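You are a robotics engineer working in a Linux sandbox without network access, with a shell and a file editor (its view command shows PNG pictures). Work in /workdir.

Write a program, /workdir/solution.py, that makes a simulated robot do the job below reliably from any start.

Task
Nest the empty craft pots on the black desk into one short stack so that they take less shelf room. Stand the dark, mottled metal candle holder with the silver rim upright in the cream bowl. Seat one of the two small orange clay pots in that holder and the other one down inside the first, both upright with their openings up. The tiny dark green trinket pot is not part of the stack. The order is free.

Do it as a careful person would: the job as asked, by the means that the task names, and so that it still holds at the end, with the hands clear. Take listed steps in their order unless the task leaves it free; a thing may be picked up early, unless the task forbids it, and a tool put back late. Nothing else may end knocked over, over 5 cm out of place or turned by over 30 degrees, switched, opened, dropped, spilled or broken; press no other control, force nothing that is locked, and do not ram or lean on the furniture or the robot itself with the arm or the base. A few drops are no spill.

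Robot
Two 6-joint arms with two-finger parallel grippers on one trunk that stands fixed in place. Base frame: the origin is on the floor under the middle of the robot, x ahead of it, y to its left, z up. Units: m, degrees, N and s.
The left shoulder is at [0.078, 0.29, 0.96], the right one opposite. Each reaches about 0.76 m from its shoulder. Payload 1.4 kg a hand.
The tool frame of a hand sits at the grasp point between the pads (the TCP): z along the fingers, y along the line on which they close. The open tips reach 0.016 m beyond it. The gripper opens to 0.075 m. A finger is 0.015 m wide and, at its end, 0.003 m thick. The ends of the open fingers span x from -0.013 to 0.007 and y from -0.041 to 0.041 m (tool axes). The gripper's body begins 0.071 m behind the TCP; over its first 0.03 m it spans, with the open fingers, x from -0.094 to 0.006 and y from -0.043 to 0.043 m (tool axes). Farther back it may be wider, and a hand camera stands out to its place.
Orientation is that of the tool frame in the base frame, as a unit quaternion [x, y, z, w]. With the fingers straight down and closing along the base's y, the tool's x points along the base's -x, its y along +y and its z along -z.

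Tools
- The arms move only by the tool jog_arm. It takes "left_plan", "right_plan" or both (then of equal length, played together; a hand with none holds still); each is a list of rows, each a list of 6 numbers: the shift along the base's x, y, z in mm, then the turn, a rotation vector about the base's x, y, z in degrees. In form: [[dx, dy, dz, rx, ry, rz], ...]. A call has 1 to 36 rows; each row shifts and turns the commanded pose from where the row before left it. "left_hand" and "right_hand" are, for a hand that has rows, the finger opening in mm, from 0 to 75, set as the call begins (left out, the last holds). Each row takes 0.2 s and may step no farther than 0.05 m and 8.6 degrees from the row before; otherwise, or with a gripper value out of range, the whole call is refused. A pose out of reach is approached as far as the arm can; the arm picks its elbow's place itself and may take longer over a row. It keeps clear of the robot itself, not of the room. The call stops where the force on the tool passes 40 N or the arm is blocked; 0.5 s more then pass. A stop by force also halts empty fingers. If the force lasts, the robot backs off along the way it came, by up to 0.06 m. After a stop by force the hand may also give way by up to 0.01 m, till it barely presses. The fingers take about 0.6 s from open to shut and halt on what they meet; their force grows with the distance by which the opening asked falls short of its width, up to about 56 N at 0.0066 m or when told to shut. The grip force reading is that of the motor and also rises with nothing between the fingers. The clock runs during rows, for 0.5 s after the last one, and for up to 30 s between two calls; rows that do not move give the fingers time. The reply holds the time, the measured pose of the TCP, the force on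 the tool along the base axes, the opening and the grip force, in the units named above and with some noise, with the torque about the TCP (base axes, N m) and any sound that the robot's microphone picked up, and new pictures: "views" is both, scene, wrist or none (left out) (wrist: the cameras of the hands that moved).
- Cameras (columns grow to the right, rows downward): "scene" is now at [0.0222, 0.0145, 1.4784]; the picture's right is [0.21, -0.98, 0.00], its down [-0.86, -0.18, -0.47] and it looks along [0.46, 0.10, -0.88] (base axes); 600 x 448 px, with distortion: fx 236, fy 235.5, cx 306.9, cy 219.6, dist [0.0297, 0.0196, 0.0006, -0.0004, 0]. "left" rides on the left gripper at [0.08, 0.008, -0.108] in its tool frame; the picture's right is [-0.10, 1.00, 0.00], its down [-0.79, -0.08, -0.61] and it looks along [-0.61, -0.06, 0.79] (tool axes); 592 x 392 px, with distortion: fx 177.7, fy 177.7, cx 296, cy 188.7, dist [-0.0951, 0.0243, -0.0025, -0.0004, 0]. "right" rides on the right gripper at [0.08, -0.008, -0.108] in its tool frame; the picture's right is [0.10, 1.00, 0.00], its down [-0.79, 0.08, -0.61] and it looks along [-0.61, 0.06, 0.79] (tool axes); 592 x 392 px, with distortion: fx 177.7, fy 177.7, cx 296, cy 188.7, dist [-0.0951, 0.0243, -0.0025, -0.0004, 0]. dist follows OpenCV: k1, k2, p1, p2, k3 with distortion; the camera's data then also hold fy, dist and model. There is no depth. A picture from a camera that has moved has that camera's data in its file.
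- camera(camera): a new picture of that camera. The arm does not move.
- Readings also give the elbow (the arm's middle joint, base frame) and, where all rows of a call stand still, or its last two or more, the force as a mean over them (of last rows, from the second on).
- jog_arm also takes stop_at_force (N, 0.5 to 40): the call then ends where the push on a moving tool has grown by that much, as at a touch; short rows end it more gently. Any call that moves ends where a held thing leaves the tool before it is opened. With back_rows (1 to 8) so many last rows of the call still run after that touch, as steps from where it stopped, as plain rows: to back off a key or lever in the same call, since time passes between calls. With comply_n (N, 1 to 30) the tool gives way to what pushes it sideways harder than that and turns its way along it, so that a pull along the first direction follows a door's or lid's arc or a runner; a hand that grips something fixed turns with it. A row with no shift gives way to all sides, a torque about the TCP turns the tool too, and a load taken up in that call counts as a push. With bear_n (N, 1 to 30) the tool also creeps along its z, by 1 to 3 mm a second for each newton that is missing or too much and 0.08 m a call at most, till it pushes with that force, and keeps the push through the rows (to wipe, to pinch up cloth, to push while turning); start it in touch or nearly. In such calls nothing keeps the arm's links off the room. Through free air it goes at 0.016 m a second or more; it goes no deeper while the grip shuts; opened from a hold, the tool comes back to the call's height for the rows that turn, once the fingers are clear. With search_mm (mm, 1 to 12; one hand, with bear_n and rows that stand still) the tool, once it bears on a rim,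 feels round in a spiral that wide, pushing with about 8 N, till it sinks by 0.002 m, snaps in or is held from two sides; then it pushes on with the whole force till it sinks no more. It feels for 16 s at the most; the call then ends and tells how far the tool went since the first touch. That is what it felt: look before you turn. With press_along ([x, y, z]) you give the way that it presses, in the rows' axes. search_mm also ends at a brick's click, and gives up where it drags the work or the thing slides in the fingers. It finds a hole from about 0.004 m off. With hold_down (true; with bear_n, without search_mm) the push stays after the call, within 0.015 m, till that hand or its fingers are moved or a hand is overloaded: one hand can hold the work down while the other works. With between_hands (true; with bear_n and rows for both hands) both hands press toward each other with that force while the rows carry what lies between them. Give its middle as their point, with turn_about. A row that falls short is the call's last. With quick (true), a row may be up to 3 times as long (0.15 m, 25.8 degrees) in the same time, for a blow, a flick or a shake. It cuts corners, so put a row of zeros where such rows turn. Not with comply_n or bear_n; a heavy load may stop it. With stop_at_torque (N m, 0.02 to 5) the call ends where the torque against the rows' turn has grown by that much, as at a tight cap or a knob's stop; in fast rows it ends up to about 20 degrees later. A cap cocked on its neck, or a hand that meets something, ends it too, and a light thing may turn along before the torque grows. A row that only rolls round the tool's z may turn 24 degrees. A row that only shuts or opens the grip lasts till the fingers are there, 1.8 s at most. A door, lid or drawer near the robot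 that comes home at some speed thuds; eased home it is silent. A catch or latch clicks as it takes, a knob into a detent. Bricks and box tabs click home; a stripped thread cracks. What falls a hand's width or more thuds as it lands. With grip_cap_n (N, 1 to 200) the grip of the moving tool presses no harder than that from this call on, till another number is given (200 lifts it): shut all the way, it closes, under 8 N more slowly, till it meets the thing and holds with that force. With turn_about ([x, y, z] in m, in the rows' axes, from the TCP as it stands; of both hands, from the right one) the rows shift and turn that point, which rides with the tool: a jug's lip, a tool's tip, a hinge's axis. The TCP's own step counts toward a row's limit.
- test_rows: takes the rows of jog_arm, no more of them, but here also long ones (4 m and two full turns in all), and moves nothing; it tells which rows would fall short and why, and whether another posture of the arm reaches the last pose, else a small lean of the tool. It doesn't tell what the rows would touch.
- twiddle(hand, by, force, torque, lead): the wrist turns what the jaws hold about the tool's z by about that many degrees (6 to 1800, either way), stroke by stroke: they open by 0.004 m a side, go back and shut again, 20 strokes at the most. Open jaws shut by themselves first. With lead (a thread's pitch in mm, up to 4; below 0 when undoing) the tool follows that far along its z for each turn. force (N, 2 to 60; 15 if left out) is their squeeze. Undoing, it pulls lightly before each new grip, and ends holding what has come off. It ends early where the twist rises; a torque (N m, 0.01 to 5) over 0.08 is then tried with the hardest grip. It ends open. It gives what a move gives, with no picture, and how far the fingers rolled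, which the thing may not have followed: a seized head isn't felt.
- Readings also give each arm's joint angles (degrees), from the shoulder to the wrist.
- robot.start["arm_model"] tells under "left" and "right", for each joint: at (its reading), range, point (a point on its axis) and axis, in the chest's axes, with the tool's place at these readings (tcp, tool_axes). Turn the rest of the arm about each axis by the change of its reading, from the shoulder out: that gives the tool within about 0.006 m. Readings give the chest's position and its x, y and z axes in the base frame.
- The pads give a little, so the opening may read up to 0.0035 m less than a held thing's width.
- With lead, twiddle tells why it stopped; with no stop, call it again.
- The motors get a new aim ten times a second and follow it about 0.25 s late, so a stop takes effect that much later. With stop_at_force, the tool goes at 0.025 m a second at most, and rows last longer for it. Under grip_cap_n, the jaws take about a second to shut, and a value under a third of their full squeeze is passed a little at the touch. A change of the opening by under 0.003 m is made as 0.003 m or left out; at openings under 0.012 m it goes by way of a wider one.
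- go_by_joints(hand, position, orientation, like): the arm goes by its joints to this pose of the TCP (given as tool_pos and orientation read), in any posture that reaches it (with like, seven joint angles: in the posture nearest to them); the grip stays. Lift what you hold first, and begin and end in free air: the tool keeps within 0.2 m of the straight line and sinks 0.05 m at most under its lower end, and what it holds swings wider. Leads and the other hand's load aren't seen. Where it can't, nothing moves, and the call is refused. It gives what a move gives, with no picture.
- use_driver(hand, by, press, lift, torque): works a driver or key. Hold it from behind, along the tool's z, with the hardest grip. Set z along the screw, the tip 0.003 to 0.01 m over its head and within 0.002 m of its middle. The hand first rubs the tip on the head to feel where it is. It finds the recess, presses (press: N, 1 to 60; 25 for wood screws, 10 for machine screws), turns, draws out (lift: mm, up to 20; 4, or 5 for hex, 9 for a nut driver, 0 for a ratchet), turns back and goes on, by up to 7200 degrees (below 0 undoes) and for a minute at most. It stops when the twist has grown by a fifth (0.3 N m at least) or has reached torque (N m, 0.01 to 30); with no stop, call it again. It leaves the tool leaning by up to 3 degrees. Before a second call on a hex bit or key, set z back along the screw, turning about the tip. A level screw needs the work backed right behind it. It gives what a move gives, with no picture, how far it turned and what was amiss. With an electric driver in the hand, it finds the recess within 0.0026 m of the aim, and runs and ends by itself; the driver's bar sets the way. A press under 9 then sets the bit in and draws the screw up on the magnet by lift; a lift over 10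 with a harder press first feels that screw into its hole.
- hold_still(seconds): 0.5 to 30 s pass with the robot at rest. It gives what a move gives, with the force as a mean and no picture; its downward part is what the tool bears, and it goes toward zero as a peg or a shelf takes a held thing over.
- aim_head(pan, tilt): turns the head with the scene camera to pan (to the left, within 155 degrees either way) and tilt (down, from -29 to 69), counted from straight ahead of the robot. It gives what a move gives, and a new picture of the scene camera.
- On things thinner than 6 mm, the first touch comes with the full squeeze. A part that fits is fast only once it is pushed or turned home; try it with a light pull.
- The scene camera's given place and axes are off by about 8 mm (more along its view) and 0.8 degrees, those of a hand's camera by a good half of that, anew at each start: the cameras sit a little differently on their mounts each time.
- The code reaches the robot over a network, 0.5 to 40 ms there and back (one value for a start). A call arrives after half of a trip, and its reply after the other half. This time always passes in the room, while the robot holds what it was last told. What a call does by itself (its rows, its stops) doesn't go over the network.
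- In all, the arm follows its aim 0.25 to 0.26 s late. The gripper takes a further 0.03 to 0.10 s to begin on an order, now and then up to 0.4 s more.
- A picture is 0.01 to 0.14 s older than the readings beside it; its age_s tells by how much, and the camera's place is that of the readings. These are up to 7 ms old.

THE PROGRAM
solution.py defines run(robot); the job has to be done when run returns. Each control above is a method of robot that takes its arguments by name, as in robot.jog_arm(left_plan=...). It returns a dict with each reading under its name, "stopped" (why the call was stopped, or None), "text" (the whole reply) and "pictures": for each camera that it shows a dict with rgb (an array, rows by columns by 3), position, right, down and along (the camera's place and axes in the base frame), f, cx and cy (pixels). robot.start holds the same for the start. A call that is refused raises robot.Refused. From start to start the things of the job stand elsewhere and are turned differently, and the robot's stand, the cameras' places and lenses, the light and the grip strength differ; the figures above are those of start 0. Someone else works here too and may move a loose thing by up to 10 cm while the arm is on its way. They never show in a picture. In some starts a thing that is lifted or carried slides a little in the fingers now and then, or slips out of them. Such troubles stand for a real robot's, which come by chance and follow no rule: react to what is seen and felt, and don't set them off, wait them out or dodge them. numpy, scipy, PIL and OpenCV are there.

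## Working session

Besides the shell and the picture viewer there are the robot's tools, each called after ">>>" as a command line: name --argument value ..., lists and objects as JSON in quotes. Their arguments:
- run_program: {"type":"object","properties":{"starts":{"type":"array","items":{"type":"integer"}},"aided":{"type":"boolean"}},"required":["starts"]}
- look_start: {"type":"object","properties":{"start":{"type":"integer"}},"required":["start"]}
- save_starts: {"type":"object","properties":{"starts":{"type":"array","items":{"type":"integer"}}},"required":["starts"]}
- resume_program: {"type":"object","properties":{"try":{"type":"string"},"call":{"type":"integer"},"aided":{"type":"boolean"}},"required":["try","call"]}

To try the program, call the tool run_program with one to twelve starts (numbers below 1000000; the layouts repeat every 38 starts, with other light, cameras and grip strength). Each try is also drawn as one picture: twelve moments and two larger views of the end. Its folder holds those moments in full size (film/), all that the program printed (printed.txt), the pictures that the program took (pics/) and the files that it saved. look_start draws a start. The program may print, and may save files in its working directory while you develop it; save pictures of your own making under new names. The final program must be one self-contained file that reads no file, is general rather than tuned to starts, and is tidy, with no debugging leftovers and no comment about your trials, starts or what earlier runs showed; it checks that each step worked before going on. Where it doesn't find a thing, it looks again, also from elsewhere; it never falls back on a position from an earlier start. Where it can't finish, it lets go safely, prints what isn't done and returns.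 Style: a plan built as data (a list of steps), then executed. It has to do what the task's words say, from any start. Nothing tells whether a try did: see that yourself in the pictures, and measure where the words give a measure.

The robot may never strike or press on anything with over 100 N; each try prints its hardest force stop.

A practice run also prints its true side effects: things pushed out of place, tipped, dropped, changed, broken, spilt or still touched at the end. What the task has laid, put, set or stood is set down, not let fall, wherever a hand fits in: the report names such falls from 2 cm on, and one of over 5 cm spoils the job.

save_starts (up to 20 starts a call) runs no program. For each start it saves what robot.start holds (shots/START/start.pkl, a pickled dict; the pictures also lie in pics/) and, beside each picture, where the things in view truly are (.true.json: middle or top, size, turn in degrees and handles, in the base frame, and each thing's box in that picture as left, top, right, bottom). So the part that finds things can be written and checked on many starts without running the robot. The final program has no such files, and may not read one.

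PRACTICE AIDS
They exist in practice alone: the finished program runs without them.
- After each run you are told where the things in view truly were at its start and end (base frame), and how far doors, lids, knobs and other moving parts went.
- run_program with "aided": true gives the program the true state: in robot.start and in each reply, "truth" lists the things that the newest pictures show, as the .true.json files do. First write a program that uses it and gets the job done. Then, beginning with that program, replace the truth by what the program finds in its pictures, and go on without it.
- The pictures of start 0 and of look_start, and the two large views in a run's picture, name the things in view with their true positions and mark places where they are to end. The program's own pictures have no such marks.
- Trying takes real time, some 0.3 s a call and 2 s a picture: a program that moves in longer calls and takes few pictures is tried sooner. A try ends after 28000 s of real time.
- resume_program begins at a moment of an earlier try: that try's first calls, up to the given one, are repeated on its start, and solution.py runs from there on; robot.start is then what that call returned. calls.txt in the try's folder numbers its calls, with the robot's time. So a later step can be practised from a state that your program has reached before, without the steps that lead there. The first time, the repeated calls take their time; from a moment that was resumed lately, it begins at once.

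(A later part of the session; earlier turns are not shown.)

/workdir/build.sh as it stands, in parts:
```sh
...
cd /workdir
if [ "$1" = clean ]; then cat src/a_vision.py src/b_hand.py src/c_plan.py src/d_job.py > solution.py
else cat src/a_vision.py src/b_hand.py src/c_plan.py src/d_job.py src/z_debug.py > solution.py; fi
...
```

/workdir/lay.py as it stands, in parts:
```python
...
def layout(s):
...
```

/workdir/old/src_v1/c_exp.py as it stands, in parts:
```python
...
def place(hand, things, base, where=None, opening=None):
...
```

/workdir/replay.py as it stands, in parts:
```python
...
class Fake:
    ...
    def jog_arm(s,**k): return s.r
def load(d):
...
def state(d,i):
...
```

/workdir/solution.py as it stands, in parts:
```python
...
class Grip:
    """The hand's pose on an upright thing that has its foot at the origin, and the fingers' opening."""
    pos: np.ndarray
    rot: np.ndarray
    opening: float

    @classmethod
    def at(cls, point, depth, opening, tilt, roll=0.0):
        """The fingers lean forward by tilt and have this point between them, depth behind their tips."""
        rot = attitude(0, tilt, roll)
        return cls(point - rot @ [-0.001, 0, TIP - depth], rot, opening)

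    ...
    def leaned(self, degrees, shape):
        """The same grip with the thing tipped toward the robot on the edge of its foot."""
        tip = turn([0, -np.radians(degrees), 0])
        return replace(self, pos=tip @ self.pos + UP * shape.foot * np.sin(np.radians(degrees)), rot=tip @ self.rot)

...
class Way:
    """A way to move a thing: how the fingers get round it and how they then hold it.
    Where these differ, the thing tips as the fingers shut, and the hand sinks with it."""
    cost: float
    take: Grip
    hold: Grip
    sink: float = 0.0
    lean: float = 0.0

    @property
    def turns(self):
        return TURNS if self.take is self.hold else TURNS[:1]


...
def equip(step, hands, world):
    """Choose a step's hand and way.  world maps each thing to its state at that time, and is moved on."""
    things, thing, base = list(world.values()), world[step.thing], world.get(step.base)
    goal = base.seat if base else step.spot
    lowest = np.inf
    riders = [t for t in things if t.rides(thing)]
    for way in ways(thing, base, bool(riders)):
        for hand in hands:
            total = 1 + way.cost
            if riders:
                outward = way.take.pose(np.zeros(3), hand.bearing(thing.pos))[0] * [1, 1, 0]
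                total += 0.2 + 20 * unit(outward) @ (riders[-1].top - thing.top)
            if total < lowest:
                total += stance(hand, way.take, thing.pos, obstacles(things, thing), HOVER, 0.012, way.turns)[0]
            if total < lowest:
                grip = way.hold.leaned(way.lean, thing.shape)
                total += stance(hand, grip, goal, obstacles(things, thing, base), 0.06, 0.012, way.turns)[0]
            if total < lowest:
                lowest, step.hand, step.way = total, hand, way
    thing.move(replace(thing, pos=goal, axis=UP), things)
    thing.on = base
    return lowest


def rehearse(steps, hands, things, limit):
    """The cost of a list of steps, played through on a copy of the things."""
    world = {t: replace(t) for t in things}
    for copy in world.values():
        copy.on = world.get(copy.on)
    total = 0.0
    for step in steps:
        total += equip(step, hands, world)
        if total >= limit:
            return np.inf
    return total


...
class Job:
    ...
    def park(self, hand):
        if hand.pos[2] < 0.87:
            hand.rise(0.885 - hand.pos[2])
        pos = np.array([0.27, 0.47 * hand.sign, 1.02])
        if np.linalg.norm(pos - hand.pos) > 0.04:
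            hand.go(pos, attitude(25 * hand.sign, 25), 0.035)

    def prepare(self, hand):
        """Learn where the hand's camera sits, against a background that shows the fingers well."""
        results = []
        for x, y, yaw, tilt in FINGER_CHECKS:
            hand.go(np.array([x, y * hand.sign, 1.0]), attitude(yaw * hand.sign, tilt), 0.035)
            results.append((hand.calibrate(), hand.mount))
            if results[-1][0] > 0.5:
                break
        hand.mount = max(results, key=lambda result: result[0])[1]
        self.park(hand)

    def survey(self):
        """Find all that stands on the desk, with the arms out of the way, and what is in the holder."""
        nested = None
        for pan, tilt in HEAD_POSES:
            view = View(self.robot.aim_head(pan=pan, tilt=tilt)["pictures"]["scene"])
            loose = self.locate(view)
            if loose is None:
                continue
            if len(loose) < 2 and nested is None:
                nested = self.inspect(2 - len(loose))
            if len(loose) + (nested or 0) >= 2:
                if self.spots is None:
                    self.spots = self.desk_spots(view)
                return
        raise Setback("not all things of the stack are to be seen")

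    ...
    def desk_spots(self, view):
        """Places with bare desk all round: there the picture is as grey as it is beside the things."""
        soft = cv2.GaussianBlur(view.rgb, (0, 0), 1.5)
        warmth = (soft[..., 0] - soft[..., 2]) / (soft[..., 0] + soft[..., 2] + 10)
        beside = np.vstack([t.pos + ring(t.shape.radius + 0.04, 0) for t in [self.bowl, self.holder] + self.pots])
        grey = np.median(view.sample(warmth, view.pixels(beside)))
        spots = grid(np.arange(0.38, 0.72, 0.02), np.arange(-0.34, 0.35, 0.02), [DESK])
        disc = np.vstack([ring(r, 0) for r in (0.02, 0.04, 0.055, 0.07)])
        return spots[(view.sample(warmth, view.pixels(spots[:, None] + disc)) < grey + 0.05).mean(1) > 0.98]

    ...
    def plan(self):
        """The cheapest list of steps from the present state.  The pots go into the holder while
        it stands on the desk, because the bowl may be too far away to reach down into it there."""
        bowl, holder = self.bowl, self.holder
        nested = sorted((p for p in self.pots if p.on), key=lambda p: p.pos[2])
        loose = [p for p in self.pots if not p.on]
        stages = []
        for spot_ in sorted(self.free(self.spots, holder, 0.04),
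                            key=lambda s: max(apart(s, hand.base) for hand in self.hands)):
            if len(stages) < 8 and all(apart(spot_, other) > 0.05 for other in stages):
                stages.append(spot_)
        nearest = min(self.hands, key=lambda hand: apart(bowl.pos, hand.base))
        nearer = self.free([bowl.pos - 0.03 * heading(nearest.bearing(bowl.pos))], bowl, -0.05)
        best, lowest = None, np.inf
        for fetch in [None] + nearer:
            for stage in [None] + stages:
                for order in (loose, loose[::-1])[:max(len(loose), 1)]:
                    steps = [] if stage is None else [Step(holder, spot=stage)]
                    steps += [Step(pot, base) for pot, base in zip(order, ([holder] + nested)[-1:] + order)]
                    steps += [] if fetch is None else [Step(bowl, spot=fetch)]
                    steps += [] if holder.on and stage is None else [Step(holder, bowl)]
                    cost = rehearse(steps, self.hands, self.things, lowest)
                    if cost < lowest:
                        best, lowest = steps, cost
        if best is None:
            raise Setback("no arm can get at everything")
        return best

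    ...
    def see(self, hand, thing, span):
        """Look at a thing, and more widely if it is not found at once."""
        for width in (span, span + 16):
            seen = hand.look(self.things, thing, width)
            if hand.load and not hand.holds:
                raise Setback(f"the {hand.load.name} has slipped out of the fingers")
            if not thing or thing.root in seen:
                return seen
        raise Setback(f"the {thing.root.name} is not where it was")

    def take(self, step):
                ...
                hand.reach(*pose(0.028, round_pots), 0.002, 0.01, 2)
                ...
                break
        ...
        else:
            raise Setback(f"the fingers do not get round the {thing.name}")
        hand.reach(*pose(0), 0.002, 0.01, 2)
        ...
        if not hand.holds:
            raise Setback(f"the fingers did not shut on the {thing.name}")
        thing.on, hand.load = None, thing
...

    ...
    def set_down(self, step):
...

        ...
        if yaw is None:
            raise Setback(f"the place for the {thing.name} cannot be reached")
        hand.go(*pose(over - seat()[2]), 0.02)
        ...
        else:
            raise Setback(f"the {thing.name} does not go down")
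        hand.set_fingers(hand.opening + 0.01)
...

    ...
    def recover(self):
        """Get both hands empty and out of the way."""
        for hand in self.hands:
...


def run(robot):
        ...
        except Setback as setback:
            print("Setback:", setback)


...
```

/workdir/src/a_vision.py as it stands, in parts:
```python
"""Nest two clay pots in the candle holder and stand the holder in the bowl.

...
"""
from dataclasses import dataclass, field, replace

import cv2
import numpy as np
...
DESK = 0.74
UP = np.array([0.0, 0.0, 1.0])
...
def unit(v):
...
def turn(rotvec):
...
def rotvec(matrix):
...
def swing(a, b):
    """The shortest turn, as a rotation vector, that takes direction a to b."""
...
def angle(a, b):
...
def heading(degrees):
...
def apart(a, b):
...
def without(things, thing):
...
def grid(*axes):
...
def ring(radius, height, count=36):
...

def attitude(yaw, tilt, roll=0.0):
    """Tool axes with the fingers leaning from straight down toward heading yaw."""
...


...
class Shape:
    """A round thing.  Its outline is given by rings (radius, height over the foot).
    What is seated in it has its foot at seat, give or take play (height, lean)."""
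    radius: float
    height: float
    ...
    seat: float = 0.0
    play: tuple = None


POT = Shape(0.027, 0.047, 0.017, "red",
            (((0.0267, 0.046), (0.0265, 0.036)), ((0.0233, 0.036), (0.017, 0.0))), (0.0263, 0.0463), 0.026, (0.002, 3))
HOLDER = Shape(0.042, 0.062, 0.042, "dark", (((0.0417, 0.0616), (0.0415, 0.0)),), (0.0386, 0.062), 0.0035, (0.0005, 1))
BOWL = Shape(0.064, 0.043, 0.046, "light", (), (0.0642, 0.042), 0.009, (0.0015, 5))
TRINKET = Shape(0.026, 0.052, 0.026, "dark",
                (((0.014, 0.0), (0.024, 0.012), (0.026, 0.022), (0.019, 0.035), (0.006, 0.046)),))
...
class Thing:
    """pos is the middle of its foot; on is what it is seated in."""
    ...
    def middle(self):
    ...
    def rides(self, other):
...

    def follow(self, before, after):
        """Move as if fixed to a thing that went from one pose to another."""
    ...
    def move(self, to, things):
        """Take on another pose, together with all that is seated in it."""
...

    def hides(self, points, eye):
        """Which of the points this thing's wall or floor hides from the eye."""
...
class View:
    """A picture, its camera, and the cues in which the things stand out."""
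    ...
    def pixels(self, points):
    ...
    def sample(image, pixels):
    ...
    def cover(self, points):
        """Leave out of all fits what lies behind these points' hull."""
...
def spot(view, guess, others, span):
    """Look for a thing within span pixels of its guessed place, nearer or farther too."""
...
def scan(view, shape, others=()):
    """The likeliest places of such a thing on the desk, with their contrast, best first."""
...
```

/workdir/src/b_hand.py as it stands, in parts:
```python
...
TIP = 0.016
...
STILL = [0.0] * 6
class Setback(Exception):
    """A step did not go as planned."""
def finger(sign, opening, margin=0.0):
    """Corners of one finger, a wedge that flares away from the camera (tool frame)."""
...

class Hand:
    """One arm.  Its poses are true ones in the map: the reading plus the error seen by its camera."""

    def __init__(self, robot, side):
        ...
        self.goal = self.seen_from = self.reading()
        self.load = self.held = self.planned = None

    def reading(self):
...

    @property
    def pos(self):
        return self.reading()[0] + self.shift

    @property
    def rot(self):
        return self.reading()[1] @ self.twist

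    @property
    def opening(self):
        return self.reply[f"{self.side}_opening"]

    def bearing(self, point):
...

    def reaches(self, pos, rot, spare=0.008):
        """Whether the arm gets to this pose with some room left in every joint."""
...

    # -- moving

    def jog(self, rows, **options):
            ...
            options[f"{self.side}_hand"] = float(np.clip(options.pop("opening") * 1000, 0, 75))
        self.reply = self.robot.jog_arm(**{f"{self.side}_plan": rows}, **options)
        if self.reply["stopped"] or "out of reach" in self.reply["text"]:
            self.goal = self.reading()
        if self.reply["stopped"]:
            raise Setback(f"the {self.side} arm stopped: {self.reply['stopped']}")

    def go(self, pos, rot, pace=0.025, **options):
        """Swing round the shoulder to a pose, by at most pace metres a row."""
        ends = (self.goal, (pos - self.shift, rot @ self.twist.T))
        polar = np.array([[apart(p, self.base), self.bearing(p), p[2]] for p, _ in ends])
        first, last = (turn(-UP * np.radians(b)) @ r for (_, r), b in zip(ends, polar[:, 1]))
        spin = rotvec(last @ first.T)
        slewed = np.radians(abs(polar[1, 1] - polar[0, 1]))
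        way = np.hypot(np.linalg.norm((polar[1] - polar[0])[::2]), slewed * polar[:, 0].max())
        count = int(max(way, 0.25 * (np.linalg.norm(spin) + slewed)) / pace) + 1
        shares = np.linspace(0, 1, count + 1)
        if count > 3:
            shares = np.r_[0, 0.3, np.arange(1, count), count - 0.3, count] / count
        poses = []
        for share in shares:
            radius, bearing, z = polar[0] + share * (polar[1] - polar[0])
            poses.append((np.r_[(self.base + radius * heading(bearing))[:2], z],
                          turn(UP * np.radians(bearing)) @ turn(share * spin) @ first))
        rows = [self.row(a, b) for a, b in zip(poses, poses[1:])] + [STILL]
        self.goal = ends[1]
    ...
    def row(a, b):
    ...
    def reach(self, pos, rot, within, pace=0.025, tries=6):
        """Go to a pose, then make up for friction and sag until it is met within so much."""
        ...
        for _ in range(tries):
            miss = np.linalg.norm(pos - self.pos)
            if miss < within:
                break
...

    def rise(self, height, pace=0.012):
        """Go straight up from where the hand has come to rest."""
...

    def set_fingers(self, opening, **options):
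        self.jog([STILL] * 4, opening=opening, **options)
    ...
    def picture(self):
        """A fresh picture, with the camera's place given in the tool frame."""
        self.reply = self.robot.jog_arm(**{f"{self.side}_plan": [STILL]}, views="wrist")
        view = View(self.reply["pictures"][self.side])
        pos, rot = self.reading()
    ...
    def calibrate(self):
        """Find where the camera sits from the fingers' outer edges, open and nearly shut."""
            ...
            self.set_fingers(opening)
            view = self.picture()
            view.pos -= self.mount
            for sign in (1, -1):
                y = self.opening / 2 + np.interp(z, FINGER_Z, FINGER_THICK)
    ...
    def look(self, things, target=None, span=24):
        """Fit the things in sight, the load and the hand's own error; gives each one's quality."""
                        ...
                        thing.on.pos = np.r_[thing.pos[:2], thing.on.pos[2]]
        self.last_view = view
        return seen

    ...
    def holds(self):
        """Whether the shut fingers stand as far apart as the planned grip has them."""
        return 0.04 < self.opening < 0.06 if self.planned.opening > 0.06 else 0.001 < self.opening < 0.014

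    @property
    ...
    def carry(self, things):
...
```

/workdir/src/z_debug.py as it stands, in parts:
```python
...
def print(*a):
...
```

```bash
cd /workdir && mkdir -p old/v10 && cp src/*.py old/v10/ && python3 - <<'E'
import re
p='src/a_vision.py';s=open(p).read()
s=s.replace("from dataclasses import dataclass, field, replace\n","from dataclasses import dataclass, field, replace\nfrom functools import lru_cache\n")
s=s.replace('''def attitude(yaw, tilt, roll=0.0):''','''def leaning(yaw, tilt):
    """The direction that leans by tilt from straight up toward heading yaw."""
    return np.sin(np.radians(tilt)) * heading(yaw) + np.cos(np.radians(tilt)) * UP


def attitude(yaw, tilt, roll=0.0):''')
s=s.replace('''    What is seated in it has its foot at seat, give or take play (height, lean)."""''','''    What is seated in it has its foot at seat, give or take play (height, lean).
    On its side it leans by lying."""''')
s=s.replace('''    play: tuple = None

''','''    play: tuple = None
    lying: float = 90.0

''')
s=s.replace('''POT = Shape(0.027, 0.047, 0.017, "red",
            (((0.0267, 0.046), (0.0265, 0.036)), ((0.0233, 0.036), (0.017, 0.0))), (0.0263, 0.0463), 0.026, (0.002, 3))''','''POT = Shape(0.027, 0.047, 0.017, "red", (((0.0267, 0.046), (0.0265, 0.036)), ((0.0233, 0.036), (0.017, 0.0))),
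            (0.0263, 0.0463), 0.026, (0.002, 3), 80.0)''')
s=s.replace('''    @property
    def root(self):''','''    @property
    def tilt(self):
        return angle(self.axis, UP)

    @property
    def body(self):
        """Points whose hull is the thing's outside."""
        shape = self.shape
        return self.points(np.vstack([ring(*r) for r in sum(shape.solids, ()) or ((shape.foot, 0), shape.mouth)]))

    @property
    def root(self):''')
s=s.replace('''    def follow(self, before, after):''','''    def rested(self, place, axis=UP, floor=DESK):
        """A copy that rests on the floor with this axis and with its middle over place."""
        thing = replace(self, pos=np.r_[place[:2], 0] - axis * self.shape.height / 2, axis=axis, on=None)
        return replace(thing, pos=thing.pos + UP * (floor - thing.body[:, 2].min()))

    def follow(self, before, after):''')
s=s.replace('''    def hides(self, points, eye):''','''    def distance(self, points):
        """How near the nearest of the points comes to this thing."""
        height = (points - self.middle) @ self.axis
        across = np.linalg.norm(points - self.middle - np.outer(height, self.axis), axis=1)
        return np.maximum(across - self.shape.radius, np.abs(height) - self.shape.height / 2).min()

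    def hides(self, points, eye):''')
open(p,'w').write(s)

p='src/b_hand.py';s=open(p).read()
a=s.index("    def reaches(self");b=s.index("    # -- moving")
s=s[:a]+'''    def room(self, pos, rot):
        """How far each of these poses lies within the arm's reach; the joints' angles count 4 mm a degree."""
        pos, rot = np.reshape(pos - self.shift, (-1, 3)), np.reshape(rot @ self.twist.T, (-1, 3, 3))
        wrist = pos - rot @ [0.0446, 0, 0.1663] - self.base
        radius = np.hypot(*wrist[:, :2].T)
        facing = turn(np.outer(np.arctan2(wrist[:, 1], wrist[:, 0]), UP))
        tilt, aside, roll = wrist_angles(facing.transpose(0, 2, 1) @ rot).T
        ahead, above = radius - 0.074 * np.sin(tilt) - 0.020, wrist[:, 2] + 0.074 * np.cos(tilt)
        upper, lower, stretch = 0.264, 0.2522, np.hypot(ahead, above)
        bend = np.arccos(np.clip((stretch ** 2 - upper ** 2 - lower ** 2) / (2 * upper * lower), -1, 1))
        rise = np.arctan2(above, ahead) + np.arctan2(lower * np.sin(bend), upper + lower * np.cos(bend))
        joints = np.abs(np.degrees([rise - bend - tilt, aside, roll]).T + [76.2, 0, 0])
        return np.c_[upper + lower - stretch, stretch - 0.16, ahead - 0.05, 0.004 * ([86, 68, 115] - joints)].min(1)

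'''+s[b:]
s=s.replace('''class Hand:
    """One arm.''','''def wrist_angles(rot):
    """Tilt ahead, tilt aside and roll of a tool, in the axes of an arm that faces along x (radians)."""
    return Rotation.from_matrix(attitude(0, 0).T @ rot).as_euler("YXZ") * [-1, 1, 1]


class Hand:
    """One arm.''')
s=s.replace('''        self.load = self.held = self.planned = None
''','''        self.load = self.held = self.planned = self.view = None
''')
s=s.replace('''        self.reply = self.robot.jog_arm(**{f"{self.side}_plan": rows}, **options)
        if self.reply["stopped"] or "out of reach" in self.reply["text"]:
            self.goal = self.reading()
        if self.reply["stopped"]:
            raise Setback(f"the {self.side} arm stopped: {self.reply['stopped']}")
''','''        try:
            self.reply = self.robot.jog_arm(**{f"{self.side}_plan": rows}, **options)
            trouble = self.reply["stopped"]
        except self.robot.Refused as refusal:
            trouble = f"the {self.side} arm refuses: {refusal}"
        if trouble or "out of reach" in self.reply["text"]:
            self.goal = self.reading()
        if trouble:
            raise Setback(trouble)
''')
a=s.index("        ends = (self.goal");b=s.index("        rows = [self.row(a, b)")
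s=s[:a]+'''        ends = (self.goal, (pos - self.shift, rot @ self.twist.T))
        first, last = (np.r_[apart(p, self.base), p[2], np.radians(self.bearing(p)),
                             wrist_angles(turn(-UP * np.radians(self.bearing(p))) @ r)] for p, r in ends)
        change = np.abs(last - first)
        way = np.linalg.norm(change[:3] * [1, 1, max(first[0], last[0])])
        count = int(max(way, 0.24 * change[2:].sum()) / pace) + 1
        shares = np.linspace(0, 1, count + 1)
        if count > 3:
            shares = np.r_[0, 0.3, np.arange(1, count), count - 0.3, count] / count
        poses = []
        for radius, z, bearing, tilt, aside, roll in first + np.outer(shares, last - first):
            poses.append((np.r_[(self.base + radius * heading(np.degrees(bearing)))[:2], z],
                          Rotation.from_euler("ZY", [bearing, np.pi - tilt]).as_matrix()
                          @ Rotation.from_euler("XZ", [aside, roll]).as_matrix()))
'''+s[b:]
s=s.replace('''            miss = np.linalg.norm(pos - self.pos)
''','''            miss = max(np.linalg.norm(pos - self.pos), 0.04 * np.linalg.norm(rotvec(rot @ self.rot.T)))
''')
s=s.replace('''        self.reply = self.robot.jog_arm(**{f"{self.side}_plan": [STILL]}, views="wrist")
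''','''        self.jog([STILL], views="wrist")
''')
s=s.replace('''        view = self.picture()
        for sign in (1, -1):
            corners''','''        view = self.view = self.picture()
        for sign in (1, -1):
            corners''')
s=s.replace("        self.last_view = view\n","")
s=s.replace('''        """Whether the shut fingers stand as far apart as the planned grip has them."""
        return 0.04 < self.opening < 0.06 if self.planned.opening > 0.06 else 0.001 < self.opening < 0.014
''','''        return self.load is not None and self.opening > 0.0008
''')
open(p,'w').write(s)
E
cat > src/c_plan.py <<'E'


# --------------------------------------------------------------------- plan

CAMERA_BOX = grid([0.072, 0.106], [-0.026, 0.026], [-0.137, -0.103])
PALM = grid([0.006, -0.094], [-0.043, 0, 0.043], [-0.071, -0.10])
STRAIGHT, TURNS, ALL_ROUND = (0,), (0, 15, -15, 30, -30, 50, -50, 75, -75), tuple(range(-180, 180, 10))
HOVER = 0.1
TOPPLED = 12


@dataclass(frozen=True)
class Grip:
    """The hand's pose on an upright thing that has its foot at the origin, and the fingers' opening."""
    pos: np.ndarray
    rot: np.ndarray
    opening: float

    @classmethod
    def at(cls, point, depth, opening, tilt, roll=0.0):
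        """The fingers lean forward by tilt and have this point between them, depth behind their tips."""
        rot = attitude(0, tilt, roll)
        return cls(point - rot @ [-0.001, 0, TIP - depth], rot, opening)

    def pose(self, thing, yaw):
        """The hand's pose on a thing, turned about its axis by yaw (one or several)."""
        about = turn(swing(UP, thing.axis)) @ turn(np.multiply.outer(np.radians(yaw), UP))
        return thing.pos + about @ self.pos, about @ self.rot

    def leaned(self, degrees, shape):
        """The same grip with the thing tipped toward the robot on the edge of its foot."""
        tip = turn([0, -np.radians(degrees), 0])
        return replace(self, pos=tip @ self.pos + UP * shape.foot * np.sin(np.radians(degrees)), rot=tip @ self.rot)

    def gap(self, pos, rot, obstacles):
        """The room left between the hand in this pose and the desk or the obstacles."""
        fingers = [finger(sign, self.opening) for sign in (1, -1)]
        points = np.vstack([CAMERA_BOX, PALM, *fingers, *((f[4:8] + f[8:]) / 2 for f in fingers)]) @ rot.T + pos
        return min([points[:, 2].min() - DESK + 0.008] + [o.distance(points) for o in obstacles])


@dataclass(frozen=True)
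class Way:
    """A way to move a thing: how the fingers get round it and how they then hold it.
    Where these differ, the thing tips as the fingers shut, and the hand sinks with it."""
    cost: float
    take: Grip
    hold: Grip
    turns: tuple
    sink: float = 0.0
    lean: float = 0.0

    @property
    def pinches(self):
        """Whether one finger goes inside, so that the wall lies between the two."""
        return self.hold.opening < 0.04


@lru_cache(None)
def ways(shape, base, laden, toppled):
    """The ways to move a thing into a base of that shape (None: onto the desk)."""
    found = []
    for tilt in range(-135, 136, 10) if toppled else range(12, 63, 5):
        if shape is POT and base is HOLDER:
            grips, easy = [Grip.at((0, side * 0.023, 0.042), 0.008, 0.02, tilt) for side in (1, -1) if tilt < 40], 28
        elif shape is POT:
            grips, easy = [Grip.at((0, 0, 0.041), 0.012, 0.075, tilt)], 150 if toppled else 50
        else:
            shallower = 0.004 * np.sin(np.radians(tilt))
            grips, easy = [Grip.at((shallower, side * 0.039, 0.052 + abs(shallower)), 0.011, 0.014 if laden else 0.022, tilt)
                           for side in (1, -1) if shape is HOLDER and abs(tilt) < 63], 55
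        found += [Way((tilt / easy) ** 4, grip, grip, ALL_ROUND if toppled else TURNS) for grip in grips]
    if shape is not POT and not (base or laden or toppled):
        wall, height, opening, lean = (0, 0.047, 0.06, 0) if shape is HOLDER else (22, 0.038, 0.04, 8)
        for tilt, roll in grid(range(32, 63, 5), (90, -90)):
            slope = np.radians(tilt - wall)
            clear = TIP * np.sin(slope) - opening / 2 * np.cos(slope) + 0.01
            take = Grip.at((0.002 - shape.radius - max(clear, 0), 0, height), TIP, opening, tilt, roll)
            hold = Grip.at((0.003 - shape.radius, 0, shape.height), 0.018, 0.02, wall, roll)
            sink = height - hold.leaned(tilt - wall, shape).pos[2]
            found.append(Way(1.5 + (tilt / 55) ** 4, take, hold, STRAIGHT, sink, lean))
    return sorted(found, key=lambda way: way.cost)


def stance(hand, grip, thing, obstacles, rise, turns):
    """The cost and the turn with which a hand best has this grip on a thing; tight places cost more."""
    yaws = hand.bearing(thing.pos) + np.array(turns)
    pos, rot = grip.pose(thing, yaws)
    room = np.minimum(hand.room(pos, rot), hand.room(pos + UP * rise, rot) + 0.003)
    costs = np.abs(turns) / (100 if thing.tilt < TOPPLED else 1000) + (np.maximum(0.03 - room, 0) / 0.015) ** 2
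    best = np.inf, None
    for index in np.argsort(costs):
        if room[index] > 0.004 and costs[index] < best[0]:
            gap = grip.gap(pos[index], rot[index], obstacles)
            cost = costs[index] + (max(0.022 - gap, 0) / 0.012) ** 2
            if gap > 0.003 and cost < best[0]:
                best = cost, yaws[index]
    return best


@dataclass
class Step:
    """Take a thing and seat it in base, or put it at a spot on the desk with this axis."""
    thing: Thing
    base: Thing = None
    spot: np.ndarray = None
    axis: np.ndarray = field(default_factory=UP.copy)
    hand: Hand = None
    way: Way = None

    def goal(self, base):
        return replace(self.thing, pos=base.seat, axis=UP) if base else self.thing.rested(self.spot, self.axis)


def obstacles(things, *besides):
    roots = [t.root for t in besides if t]
    return [t for t in things if t.root not in roots]


def clearance(spot_, thing, things):
    """The room between a thing at this spot and all else."""
    return min(apart(spot_, o.middle) - o.shape.radius for o in obstacles(things, thing)) - thing.shape.radius


def equip(step, hands, world):
    """Choose a step's hand and way.  world maps each thing to its state at that time, and is moved on."""
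    things, thing, base = list(world.values()), world[step.thing], world.get(step.base)
    goal = step.goal(base)
    riders = [t for t in things if t.rides(thing)]
    lowest = np.inf
    if not base and thing.shape is not BOWL and clearance(step.spot, thing, things) < 0.035:
        return lowest
    for way in ways(thing.shape, base and base.shape, bool(riders), max(thing.tilt, goal.tilt) > TOPPLED):
        for hand in hands:
            total = 1 + way.cost
            if riders:
                outward = way.take.pose(thing, hand.bearing(thing.pos))[0] - thing.top
                total += 0.2 + 20 * unit(outward) @ (riders[-1].top - thing.top)
            if total < lowest:
                total += stance(hand, way.take, thing, obstacles(things, thing), HOVER, way.turns)[0]
            if total < lowest:
                grip = way.hold.leaned(way.lean, thing.shape)
                total += stance(hand, grip, goal, obstacles(things, thing, base), 0.06, way.turns)[0]
            if total < lowest:
                lowest, step.hand, step.way = total, hand, way
    thing.move(goal, things)
    thing.on = base
    return lowest


def rehearse(steps, hands, things, limit=np.inf):
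    """The cost of a list of steps, played through on a copy of the things."""
    world = {t: replace(t) for t in things}
    for copy in world.values():
        copy.on = world.get(copy.on)
    total = 0.0
    for done, step in enumerate(steps, 1):
        total += equip(step, hands, world)
        if total + len(steps) - done >= limit:
            return np.inf
    return total
E
cat > t19.py <<'E'
import pickle,numpy as np
N={};exec(''.join(open(f'src/{f}.py').read() for f in ('a_vision','b_hand')),N)
O={};exec(''.join(open(f'old/v10/{f}.py').read() for f in ('a_vision','b_hand')),O)
class R: pass
r=R();r.start=pickle.load(open('shots/3/start.pkl','rb'))
n,o=N['Hand'](r,'left'),O['Hand'](r,'left')
rng=np.random.default_rng(0);agree=0;c=0
for i in range(3000):
    p=rng.uniform([0.2,-0.3,0.75],[0.8,0.6,1]);R_=N['attitude'](rng.uniform(-180,180),rng.uniform(0,70),rng.uniform(-180,180))
    a,b=n.room(p,R_)[0]>0.006,o.reaches(p,R_,0.006);agree+=a==b;c+=b
print(agree,c)
E
python3 t19.py
```

```text
2973 639
```

```bash
cd /workdir && cat > src/d_job.py <<'E'


# ---------------------------------------------------------------------- job

HEAD_POSES = ((0, 52), (20, 45), (-20, 45), (0, 64))
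FINGER_CHECKS = ((0.36, 0.27, -30, 42), (0.36, 0.27, -35, 8), (0.36, 0.33, 5, 55), (0.3, 0.42, 25, 20))
ROUNDS = 10


class Job:
    def __init__(self, robot):
        self.robot = robot
        self.hands = [Hand(robot, side) for side in ("left", "right")]
        self.bowl, self.holder = Thing("bowl", BOWL, None), Thing("holder", HOLDER, None)
        self.pots = [Thing("first pot", POT, None), Thing("second pot", POT, None)]
        self.things, self.spots, self.unprepared = [], None, list(self.hands)

    def undone(self):
        """What is still to be done, in words."""
        seats = [(self.holder, "the bowl"), *zip(self.pots, ("the holder", "the first pot"))]
        return [f"the {thing.name} is not seated in {seat}" for thing, seat in seats if not thing.on or thing.tilt > TOPPLED]

    # -- mapping

    def park(self, hand):
        if hand.pos[2] < 0.87:
            hand.rise(0.885 - hand.pos[2])
        pos = np.array([0.27, 0.47 * hand.sign, 1.02])
        if np.linalg.norm(pos - hand.pos) > 0.04:
            hand.go(pos, attitude(25 * hand.sign, 25), 0.035)

    def prepare(self, hand):
        """Learn where the hand's camera sits, against a background that shows the fingers well."""
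        results = []
        for x, y, yaw, tilt in FINGER_CHECKS:
            hand.go(np.array([x, y * hand.sign, 1.0]), attitude(yaw * hand.sign, tilt), 0.035)
            results.append((hand.calibrate(), hand.mount))
            if results[-1][0] > 0.5:
                break
        hand.mount = max(results, key=lambda result: result[0])[1]
        self.park(hand)

    def survey(self, disturbed):
        """Find all that is on the desk, with the arms out of the way.  After a mishap, look closely too."""
        for index, (pan, tilt) in enumerate(HEAD_POSES):
            view = View(self.robot.aim_head(pan=pan, tilt=tilt)["pictures"]["scene"])
            if self.locate(view, 0.45 if index else 0.62):
                untouched = not (disturbed or any(t.on for t in self.things))
                if untouched or self.confirm():
                    if self.spots is None:
                        self.spots = self.desk_spots(view)
                    return
        raise Setback("not all things of the stack are to be seen")

    def locate(self, view, faintest):
        """Update the map from a picture of the desk.  A bowl or pot that is not in sight is taken to be in the stack."""
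        def likeliest(thing):
            def likelihood(found):
                moved = 1 if thing.pos is None else apart(found[0].pos, thing.pos)
                return found[1] + 0.15 * (moved < 0.14) + 0.15 * (moved < 0.03)

            best = max(scan(view, thing.shape)[:6], key=likelihood)
            return best[0].pos if likelihood(best) > (0.85 if thing is self.bowl else 0.72) else None

        bowl, holder = likeliest(self.bowl), likeliest(self.holder)
        if holder is None:
            return False
        self.bowl.pos = holder if bowl is None else bowl
        self.holder.on = self.bowl if apart(holder, self.bowl.pos) < 0.05 else None
        self.holder.pos, self.holder.axis = self.bowl.seat if self.holder.on else holder, UP
        view.cover(self.holder.points(np.vstack([ring(HOLDER.radius, h) for h in (0, 0.08)])))
        loose = [t for t, score in scan(view, POT, [self.holder])[:2] if score > faintest]
        for pot, base in zip(self.pots, [self.holder] + self.pots):
            pot.on, pot.pos, pot.axis = base, base.seat, UP
        for pot, found in zip(self.pots[::-1], loose):
            pot.on, pot.pos = None, found.pos
        stack = [self.bowl, self.holder] + self.pots
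        self.things = stack + [replace(t, name="trinket") for t, score in scan(view, TRINKET, stack)[:3] if score > 0.8]
        return True

    def peer(self, thing, aside):
        """Bring the nearer hand's camera over a thing, turned aside by some degrees."""
        hand = min(self.hands, key=lambda h: apart(thing.pos, h.base))
        self.park(without(self.hands, hand)[0])
        yaw = hand.bearing(thing.pos) + aside
        poses = [(np.r_[thing.middle[:2], DESK + 0.14] - back * heading(yaw), attitude(yaw, tilt))
                 for back, tilt in grid((0.03, 0.06, 0.09, 0.13, 0.17), (15, 25, 35, 45))]
        hand.go(*next((pose for pose in poses if hand.room(*pose)[0] > 0.02), poses[-1]), 0.035, opening=0.02)
        return hand

    def examine(self, thing):
        """Find from two sides how a thing stands or lies."""
        views = []
        for aside in (-25, 25):
            hand = self.peer(thing, aside)
            hand.look(without(self.things, thing), None, 36)
            views.append(hand.view)
        fit = tumble(views, thing, without(self.things, thing))
        if fit.quality > 0.55:
            thing.move(fit.thing, self.things)
        return fit.quality > 0.55

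    def confirm(self):
        """Whether a close look shows the holder, the pot on top in it and the loose pots where the map has them."""
        holder, nested = self.holder, [pot for pot in self.pots if pot.on]
        hand = self.peer(holder, 0)
        hand.look(self.things, holder, 36)
        seen = hand.look(self.things, holder, 16)
        found = (holder in seen or self.examine(holder)) and all(
            pot in seen or holder.tilt > TOPPLED for pot in nested[-1:]) and all(
            self.examine(pot) for pot in self.pots if not pot.on)
        for hand in self.hands:
            self.park(hand)
        return found

    def desk_spots(self, view):
        """Places with bare desk all round: there the picture is as grey as it is beside the things."""
        soft = cv2.GaussianBlur(view.rgb, (0, 0), 1.5)
        warmth = (soft[..., 0] - soft[..., 2]) / (soft[..., 0] + soft[..., 2] + 10)
        beside = np.vstack([t.pos + ring(t.shape.radius + 0.04, 0) for t in [self.bowl, self.holder] + self.pots])
        grey = np.median(view.sample(warmth, view.pixels(beside)))
        spots = grid(np.arange(0.38, 0.72, 0.02), np.arange(-0.34, 0.35, 0.02), [DESK])
        disc = np.vstack([ring(r, 0) for r in (0.02, 0.04, 0.055, 0.07)])
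        return spots[(view.sample(warmth, view.pixels(spots[:, None] + disc)) < grey + 0.05).mean(1) > 0.98]

    # -- planning

    def handy(self, thing, count, hands):
        """Free spots for a thing, well apart, that lie nearest to these hands."""
        chosen = []
        for spot_ in sorted(self.spots, key=lambda s: max(apart(s, hand.base) for hand in hands)):
            if len(chosen) < count and clearance(spot_, thing, self.things) > 0.04:
                chosen += [spot_] * all(apart(spot_, other) > 0.05 for other in chosen)
        return chosen

    def rightings(self, thing):
        """Lists of steps that stand a toppled thing up, at once or after laying it down anew."""
        spots = [s for hands in (self.hands, self.hands[:1], self.hands[1:]) for s in self.handy(thing, 2, hands)]
        yield from ([Step(thing, spot=s)] for s in spots)
        if not any(t.on is thing for t in self.things):
            for spot_ in spots:
                for yaw in range(0, 360, 45):
                    yield [Step(thing, spot=spot_, axis=leaning(yaw, thing.shape.lying)), Step(thing, spot=spot_)]

    def stackings(self):
        """Lists of steps that finish the stack.  The pots go into the holder while it stands
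        on the desk, because the bowl may be too far away to reach down into it there."""
        bowl, holder = self.bowl, self.holder
        top = [t for t in [holder] + self.pots if t.root is holder.root][-1]
        loose = [pot for pot in self.pots if not pot.on]
        nearest = min(self.hands, key=lambda hand: apart(bowl.pos, hand.base))
        nearer = bowl.pos - 0.03 * heading(nearest.bearing(bowl.pos))
        clearings = [[(pot, s)] for pot in loose for hand in self.hands for s in self.handy(pot, 2, [hand])]
        stagings = [[(holder, s)] for s in self.handy(holder, 8, self.hands)]
        fetchings = [[(bowl, nearer)]] * int(clearance(nearer, bowl, self.things) > -0.05)
        for clearing, fetching, staging, backward in product([[]] + clearings, [[]] + fetchings, [[]] + stagings, (1, -1)):
            order = loose[::backward]
            yield ([Step(thing, spot=s) for thing, s in clearing + staging]
                   + [Step(pot, base) for pot, base in zip(order, [top] + order)]
                   + [Step(thing, spot=s) for thing, s in fetching]
                   + [Step(holder, bowl)] * bool(staging or not holder.on))

    def plan(self):
        """The cheapest list of steps from the present state."""
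        toppled = [t for t in [self.holder] + self.pots if t.tilt > TOPPLED and (t is self.holder or not t.on)]
        best, lowest = None, np.inf
        for steps in self.rightings(toppled[0]) if toppled else self.stackings():
            cost = rehearse(steps, self.hands, self.things, lowest)
            if cost < lowest:
                best, lowest = steps, cost
        if best is None:
            raise Setback("no arm can get at everything")
        return best

    # -- doing

    def see(self, hand, thing, span):
        """Look at a thing, and more widely if it is not found at once."""
        for width in (span, span + 16):
            seen = hand.look(self.things, thing, width)
            if hand.load and not hand.holds:
                raise Setback(f"the {hand.load.name} has slipped out of the fingers")
            if not thing or thing.root in seen:
                return seen
        raise Setback(f"the {thing.root.name} is not where it was")

    def aim(self, step):
        """Choose the way and the turn for a step anew, now that the thing's place is better known."""
        if rehearse([step], [step.hand], self.things) == np.inf:
            raise Setback(f"the {step.thing.name} cannot be reached")
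        return step.way, stance(step.hand, step.way.take, step.thing, obstacles(self.things, step.thing),
                                HOVER, step.way.turns)[1]

    def take(self, step):
        hand, thing = step.hand, step.thing

        def pose(lift, aside=0.0, back=0.0):
            pos, rot = way.take.pose(thing, yaw)
            way_in = (thing.axis - UP) * min(max(lift, 0), 0.025) * way.pinches
            return pos + UP * lift + way_in + aside * rot[:, 1] - back * rot[:, 2] * [1, 1, 0], rot

        def off():
            return (pose(0)[0] - hand.pos) @ hand.rot

        way, yaw = self.aim(step)
        hand.go(*pose(HOVER, back=0.05), 0.035, opening=way.take.opening)
        self.see(hand, thing, 36)
        way, yaw = self.aim(step)
        if np.linalg.norm(rotvec(pose(0)[1] @ hand.rot.T)) > 0.25 or abs(hand.opening - way.take.opening) > 0.002:
            hand.go(*pose(HOVER), 0.025, opening=way.take.opening)
            self.see(hand, thing, 24)
        round_pots = 0.005 * np.sign(way.take.pos[1]) * any(t.on is thing for t in self.things)
        for _ in range(3):
            hand.reach(*pose(0.05, round_pots), 0.002, 0.015)
            self.see(hand, thing, 14)
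            if round_pots:
                hand.reach(*pose(0.028, round_pots), 0.002, 0.01, 2)
            hand.reach(*pose(0.025), 0.0015, 0.01)
            hand.reach(*pose(0), 0.0015, 0.01, 2)
            self.see(hand, thing, 12)
            if np.linalg.norm(off()) < 0.008:
                break
            hand.withdraw(thing.axis if way.pinches else UP, 0.03)
        else:
            raise Setback(f"the fingers do not get round the {thing.name}")
        hand.reach(*pose(0), 0.002, 0.01, 2)
        slack = off() * [1, 0, 1]
        if way.sink:
            hand.set_fingers(0.4 * way.take.opening)
            hand.go(*pose(-way.sink), 0.006, opening=0.012)
        hand.jog([STILL] * 7, opening=0, grip_cap_n=40 if thing.shape is POT else 200)
        if not (0.0008 < hand.opening < 0.014 if way.pinches else 0.036 < hand.opening < 0.06):
            hand.set_fingers(way.take.opening)
            hand.withdraw(thing.axis if way.pinches else UP, 0.03)
            raise Setback(f"the fingers did not shut on the {thing.name}")
        thing.on, hand.load, hand.planned = None, thing, way.hold
        hand.held = replace(thing, pos=slack - way.hold.pos @ way.hold.rot, axis=UP @ way.hold.rot)
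        hand.carry(self.things)

    def approach(self, step):
        """The cost, the turn and the lean with which the load is best brought to its goal."""
        hand, shape = step.hand, step.thing.shape
        goal, around = step.goal(step.base), obstacles(self.things, step.thing, step.base)
        options = []
        for lean in (0, 3, 6, 9, 12):
            cost, yaw = stance(hand, hand.grip.leaned(lean, shape), goal, around, 0.06,
                               STRAIGHT if shape is BOWL else ALL_ROUND)
            options.append((cost + lean / 3, yaw, lean))
        return min(options, key=lambda option: option[0])

    def set_down(self, step):
        hand, thing, base = step.hand, step.thing, step.base

        def goal():
            return step.goal(base)

        def settle():
            _, turn_, lean_ = self.approach(step)
            if turn_ is None:
                raise Setback(f"the place for the {thing.name} cannot be reached")
            return turn_, lean_

        def pose(lift):
            pos, rot = hand.grip.leaned(lean, thing.shape).pose(goal(), yaw)
            room_for_finger = 0.002 * unit((goal().pos - pos) * [1, 1, 0]) * (base is self.holder)
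            return pos + UP * lift + room_for_finger, rot

        over = max(t.body[:, 2].max() for t in obstacles(self.things, thing)) + 0.02
        hand.withdraw(UP, max(over - thing.body[:, 2].min(), 0.01), 0.012)
        self.see(hand, None, 20)
        yaw, lean = settle()
        level = goal().body[:, 2].min()
        hand.go(*pose(over - level), 0.02)
        self.see(hand, base, 28)
        yaw, lean = settle()
        if base and base.root.top[2] - level > 0.04:
            hand.reach(*pose(base.root.top[2] - level + 0.008), 0.003, 0.012)
        for allowed in (0.007, 0.009, 0.012):
            hand.reach(*pose(0.034), 0.002, 0.012)
            self.see(hand, base, 12)
            hand.reach(*pose(0.027), 0.0012 if base else 0.003, 0.01)
            hand.reach(*pose(0.012), 0.0015 if base else 0.004, 0.006, 2)
            hand.go(*pose(-0.002), 0.006)
            for extra in np.arange(0.005, 0.012 if base else 0.021, 0.003):
                height = hand.pos[2]
                hand.go(*pose(-extra), 0.006)
                if height - hand.pos[2] < 0.0008:
                    break
            hand.go(*pose(0), 0.006)
            self.see(hand, base, 8)
            if thing.middle[2] - goal().middle[2] < (allowed if base else 0.012):
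                break
            hand.withdraw(UP, 0.015)
        else:
            raise Setback(f"the {thing.name} does not go down")
        hand.set_fingers(hand.opening + 0.01)
        hand.load, thing.on = None, base
        thing.move(replace(goal(), pos=goal().pos + (thing.middle - goal().middle) * [1, 1, 0]), self.things)
        if thing.tilt > TOPPLED and hand.opening < 0.03:
            hand.withdraw(thing.axis, 0.03)
        hand.withdraw(UP, 0.075)

    def check(self, step):
        """See that the thing, and the pot on top of it, sit where they should."""
        for thing in [step.thing] + [pot for pot in self.pots if pot.rides(step.thing)][-1:]:
            if thing not in self.see(step.hand, thing, 14):
                raise Setback(f"the {thing.name} is not seen in its place")

    def execute(self, steps):
        for step, following in zip(steps, steps[1:] + [None]):
            self.take(step)
            self.set_down(step)
            self.check(step)
            if not following or following.hand is not step.hand:
                self.park(step.hand)

    def put_away(self, hand):
        """Put the load on the desk, as far as may be from all else, which may have been moved."""
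        load = hand.load

        def cost(step):
            crowded = 30 * max(0.12 - clearance(step.spot, load, self.things), 0)
            return self.approach(step)[0] + apart(step.spot, load.pos) + crowded + angle(step.axis, UP)

        axes = [UP] + [leaning(yaw, load.shape.lying) for yaw in range(0, 360, 45)] * int(load.tilt > 45)
        spots = self.handy(load, 40, [hand])
        self.set_down(min((Step(load, spot=s, axis=axis, hand=hand) for s in spots for axis in axes), key=cost))

    def recover(self):
        """Get both hands empty and out of the way."""
        for hand in self.hands:
            if hand.load:
                hand.jog([STILL] * 5)
                hand.carry(self.things)
            if hand.holds:
                self.put_away(hand)
            hand.load = None
            if hand.opening < 0.011:
                hand.set_fingers(0.014)
            self.park(hand)

    def work(self, disturbed):
        while self.unprepared:
            self.prepare(self.unprepared[0])
            self.unprepared.pop(0)
        self.recover()
        self.survey(disturbed)
        for _ in range(4):
            if not self.undone():
                return
            self.execute(self.plan())
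        raise Setback("the things do not stay upright")


def run(robot):
    job = Job(robot)
    for round_ in range(ROUNDS):
        try:
            job.work(disturbed=round_ > 0)
            print("Done: both pots are nested in the holder, and the holder stands in the bowl.")
            return
        except Setback as setback:
            print("Setback:", setback)
    print("Not done:", "; ".join(job.undone()))
E
python3 - <<'E'
p='/workdir/src/b_hand.py';s=open(p).read()
a=s.index("    def rise(self");b=s.index("    def set_fingers")
s=s[:a]+'''    def withdraw(self, way, length, pace=0.008):
        """Go off in a straight line, from the height at which the hand has come to rest."""
        pos, rot = self.goal
        self.reach(np.r_[pos[:2] + self.shift[:2], self.pos[2]] + length * way, rot @ self.twist, 0.008, pace, 3)

'''+s[b:]
open(p,'w').write(s)
p='/workdir/src/d_job.py';s=open(p).read()
s=s.replace("hand.rise(0.885 - hand.pos[2])","hand.withdraw(UP, 0.885 - hand.pos[2], 0.012)")
open(p,'w').write(s)
p='/workdir/src/a_vision.py';s=open(p).read()
s=s.replace("from functools import lru_cache\n","from functools import lru_cache\nfrom itertools import product\n")
open(p,'w').write(s)
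E
cat > tplan.py <<'E'
import pickle,sys,time,numpy as np
exec(''.join(open(f'src/{f}.py').read() for f in ('a_vision','b_hand','c_plan','d_job')))
from lay import layout
class R: pass
def mk(s):
    r=R();r.start=pickle.load(open(f'shots/{s}/start.pkl','rb'))
    j=Job(r);L=layout(s)
    f=lambda p:np.r_[p[:2],DESK]
    j.bowl.pos=f(L['bowl']);j.holder.pos=f(L['holder'])
    for p,q in zip(j.pots,L['pots']):p.pos=f(q)
    j.things=[j.bowl,j.holder]+j.pots+[Thing('trinket',TRINKET,f(t)) for t in L['trinket']]
    j.spots=j.desk_spots(View(r.start['pictures']['scene']))
    return j
def show(steps): return "; ".join(f"{s.thing.name.split()[-1]}>{s.base.name.split()[-1] if s.base else np.round(s.spot[:2] * 100).astype(int)} {s.hand.side[0]}{angle(s.way.take.rot[:, 2], -UP):.0f}{'N' if s.way.sink else ''}" for s in steps)
if __name__=='__main__':
  for s in (map(int,sys.argv[1:]) if sys.argv[1:] else range(38)):
    j=mk(s)
    t=time.time()
    try: steps=j.plan()
    except Setback as e: print(s,e,len(j.spots)); continue
    print(s,f"{time.time()-t:.0f}s {rehearse(steps,j.hands,j.things):.1f}",show(steps),flush=True)
E
python3 tplan.py
```

```text
0 6s 5.1 holder>[42  6] r52; pot>holder l12; pot>pot r27; holder>bowl l12
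1 3s 4.6 holder>[42  4] r32; pot>holder l12; pot>pot r27; holder>bowl l32
2 5s 5.3 pot>holder r17; pot>pot l52; holder>bowl r52
3 13s 10.3 holder>[40  6] r62N; pot>holder r27; pot>pot l37; holder>bowl r57
4 12s 7.7 holder>[38  0] r57; pot>holder l12; pot>pot l27; holder>bowl l62
5 7s 5.5 holder>[38 10] r47; pot>holder l12; pot>pot l12; holder>bowl r47
6 2s 3.9 pot>holder r17; pot>pot r37; holder>bowl r42
7 16s 6.2 pot>[50 20] l17; pot>holder r12; pot>pot r52; holder>bowl r52
8 14s 6.8 pot>holder r17; pot>pot l42; holder>bowl l62
9 2s 4.2 pot>holder l27; pot>pot l27; holder>bowl l32
10 20s 10.8 holder>[38  0] r57N; pot>holder l27; pot>pot l47; holder>bowl l62
11 14s 6.7 holder>[42 12] l52N; pot>holder l12; pot>pot r27; holder>bowl l17
12 18s 10.3 pot>[38 24] r42; holder>[40  2] r57N; pot>holder l12; pot>pot r42; holder>bowl l57
13 9s 6.3 holder>[38 10] r47N; pot>holder l12; pot>pot l12; holder>bowl l27
14 11s 8.1 pot>[ 54 -32] r32; pot>holder r12; pot>pot l52; holder>bowl l62
15 6s 5.6 holder>[38  6] l52; pot>holder l12; pot>pot l22; holder>bowl l42
16 3s 4.6 pot>holder r22; pot>pot l42; holder>bowl r42
17 2s 4.4 holder>[38 -4] r27; pot>holder l12; pot>pot l12; holder>bowl l32
18 13s 8.2 holder>[38  2] r52N; pot>holder l27; pot>pot r37; holder>bowl l47
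19 19s 9.7 holder>[38  0] r62N; pot>holder l22; pot>pot r32; holder>bowl l57
20 4s 4.8 holder>[40 -8] r12; pot>holder r12; pot>pot l17; holder>bowl l47
21 4s 4.9 holder>[38 12] r32; pot>holder l12; pot>pot l12; holder>bowl l47
22 3s 4.4 holder>[ 42 -10] r22; pot>holder r12; pot>pot l22; holder>bowl l27
23 4s 5.0 holder>[38  0] r12; pot>holder r12; pot>pot l32; holder>bowl r47
24 6s 5.2 holder>[38 10] r42; pot>holder l12; pot>pot r32; holder>bowl l42
25 7s 5.3 holder>[ 50 -12] r42; pot>holder r12; pot>pot r12; holder>bowl l42
26 5s 4.4 holder>[38  0] r22; pot>holder l12; pot>pot r27; holder>bowl l32
27 3s 4.2 holder>[38 -6] r12; pot>holder l12; pot>pot r12; holder>bowl l17
28 3s 4.8 holder>[38  2] r27; pot>holder r12; pot>pot l12; holder>bowl l47
29 11s 5.9 holder>[38  0] r37; pot>holder l12; pot>pot r27; holder>bowl l57
30 3s 4.1 pot>holder r12; pot>pot l47; holder>bowl r27
31 14s 6.4 holder>[38  0] r42; pot>holder l12; pot>pot l27; holder>bowl l62
32 10s 5.5 holder>[38  0] r12; pot>holder l12; pot>pot l22; holder>bowl l57
33 26s 11.0 pot>holder r12; pot>pot r52; bowl>[72  6] l47N; holder>bowl l62
34 5s 5.2 pot>holder r12; pot>pot l52; holder>bowl r52
35 13s 9.3 holder>[56 28] l57N; pot>holder l22; pot>pot l32; holder>bowl l62
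36 2s 4.9 pot>holder r12; pot>pot r42; holder>bowl r57
37 13s 6.1 holder>[44  0] r32; pot>holder r12; pot>pot l27; holder>bowl l62
```

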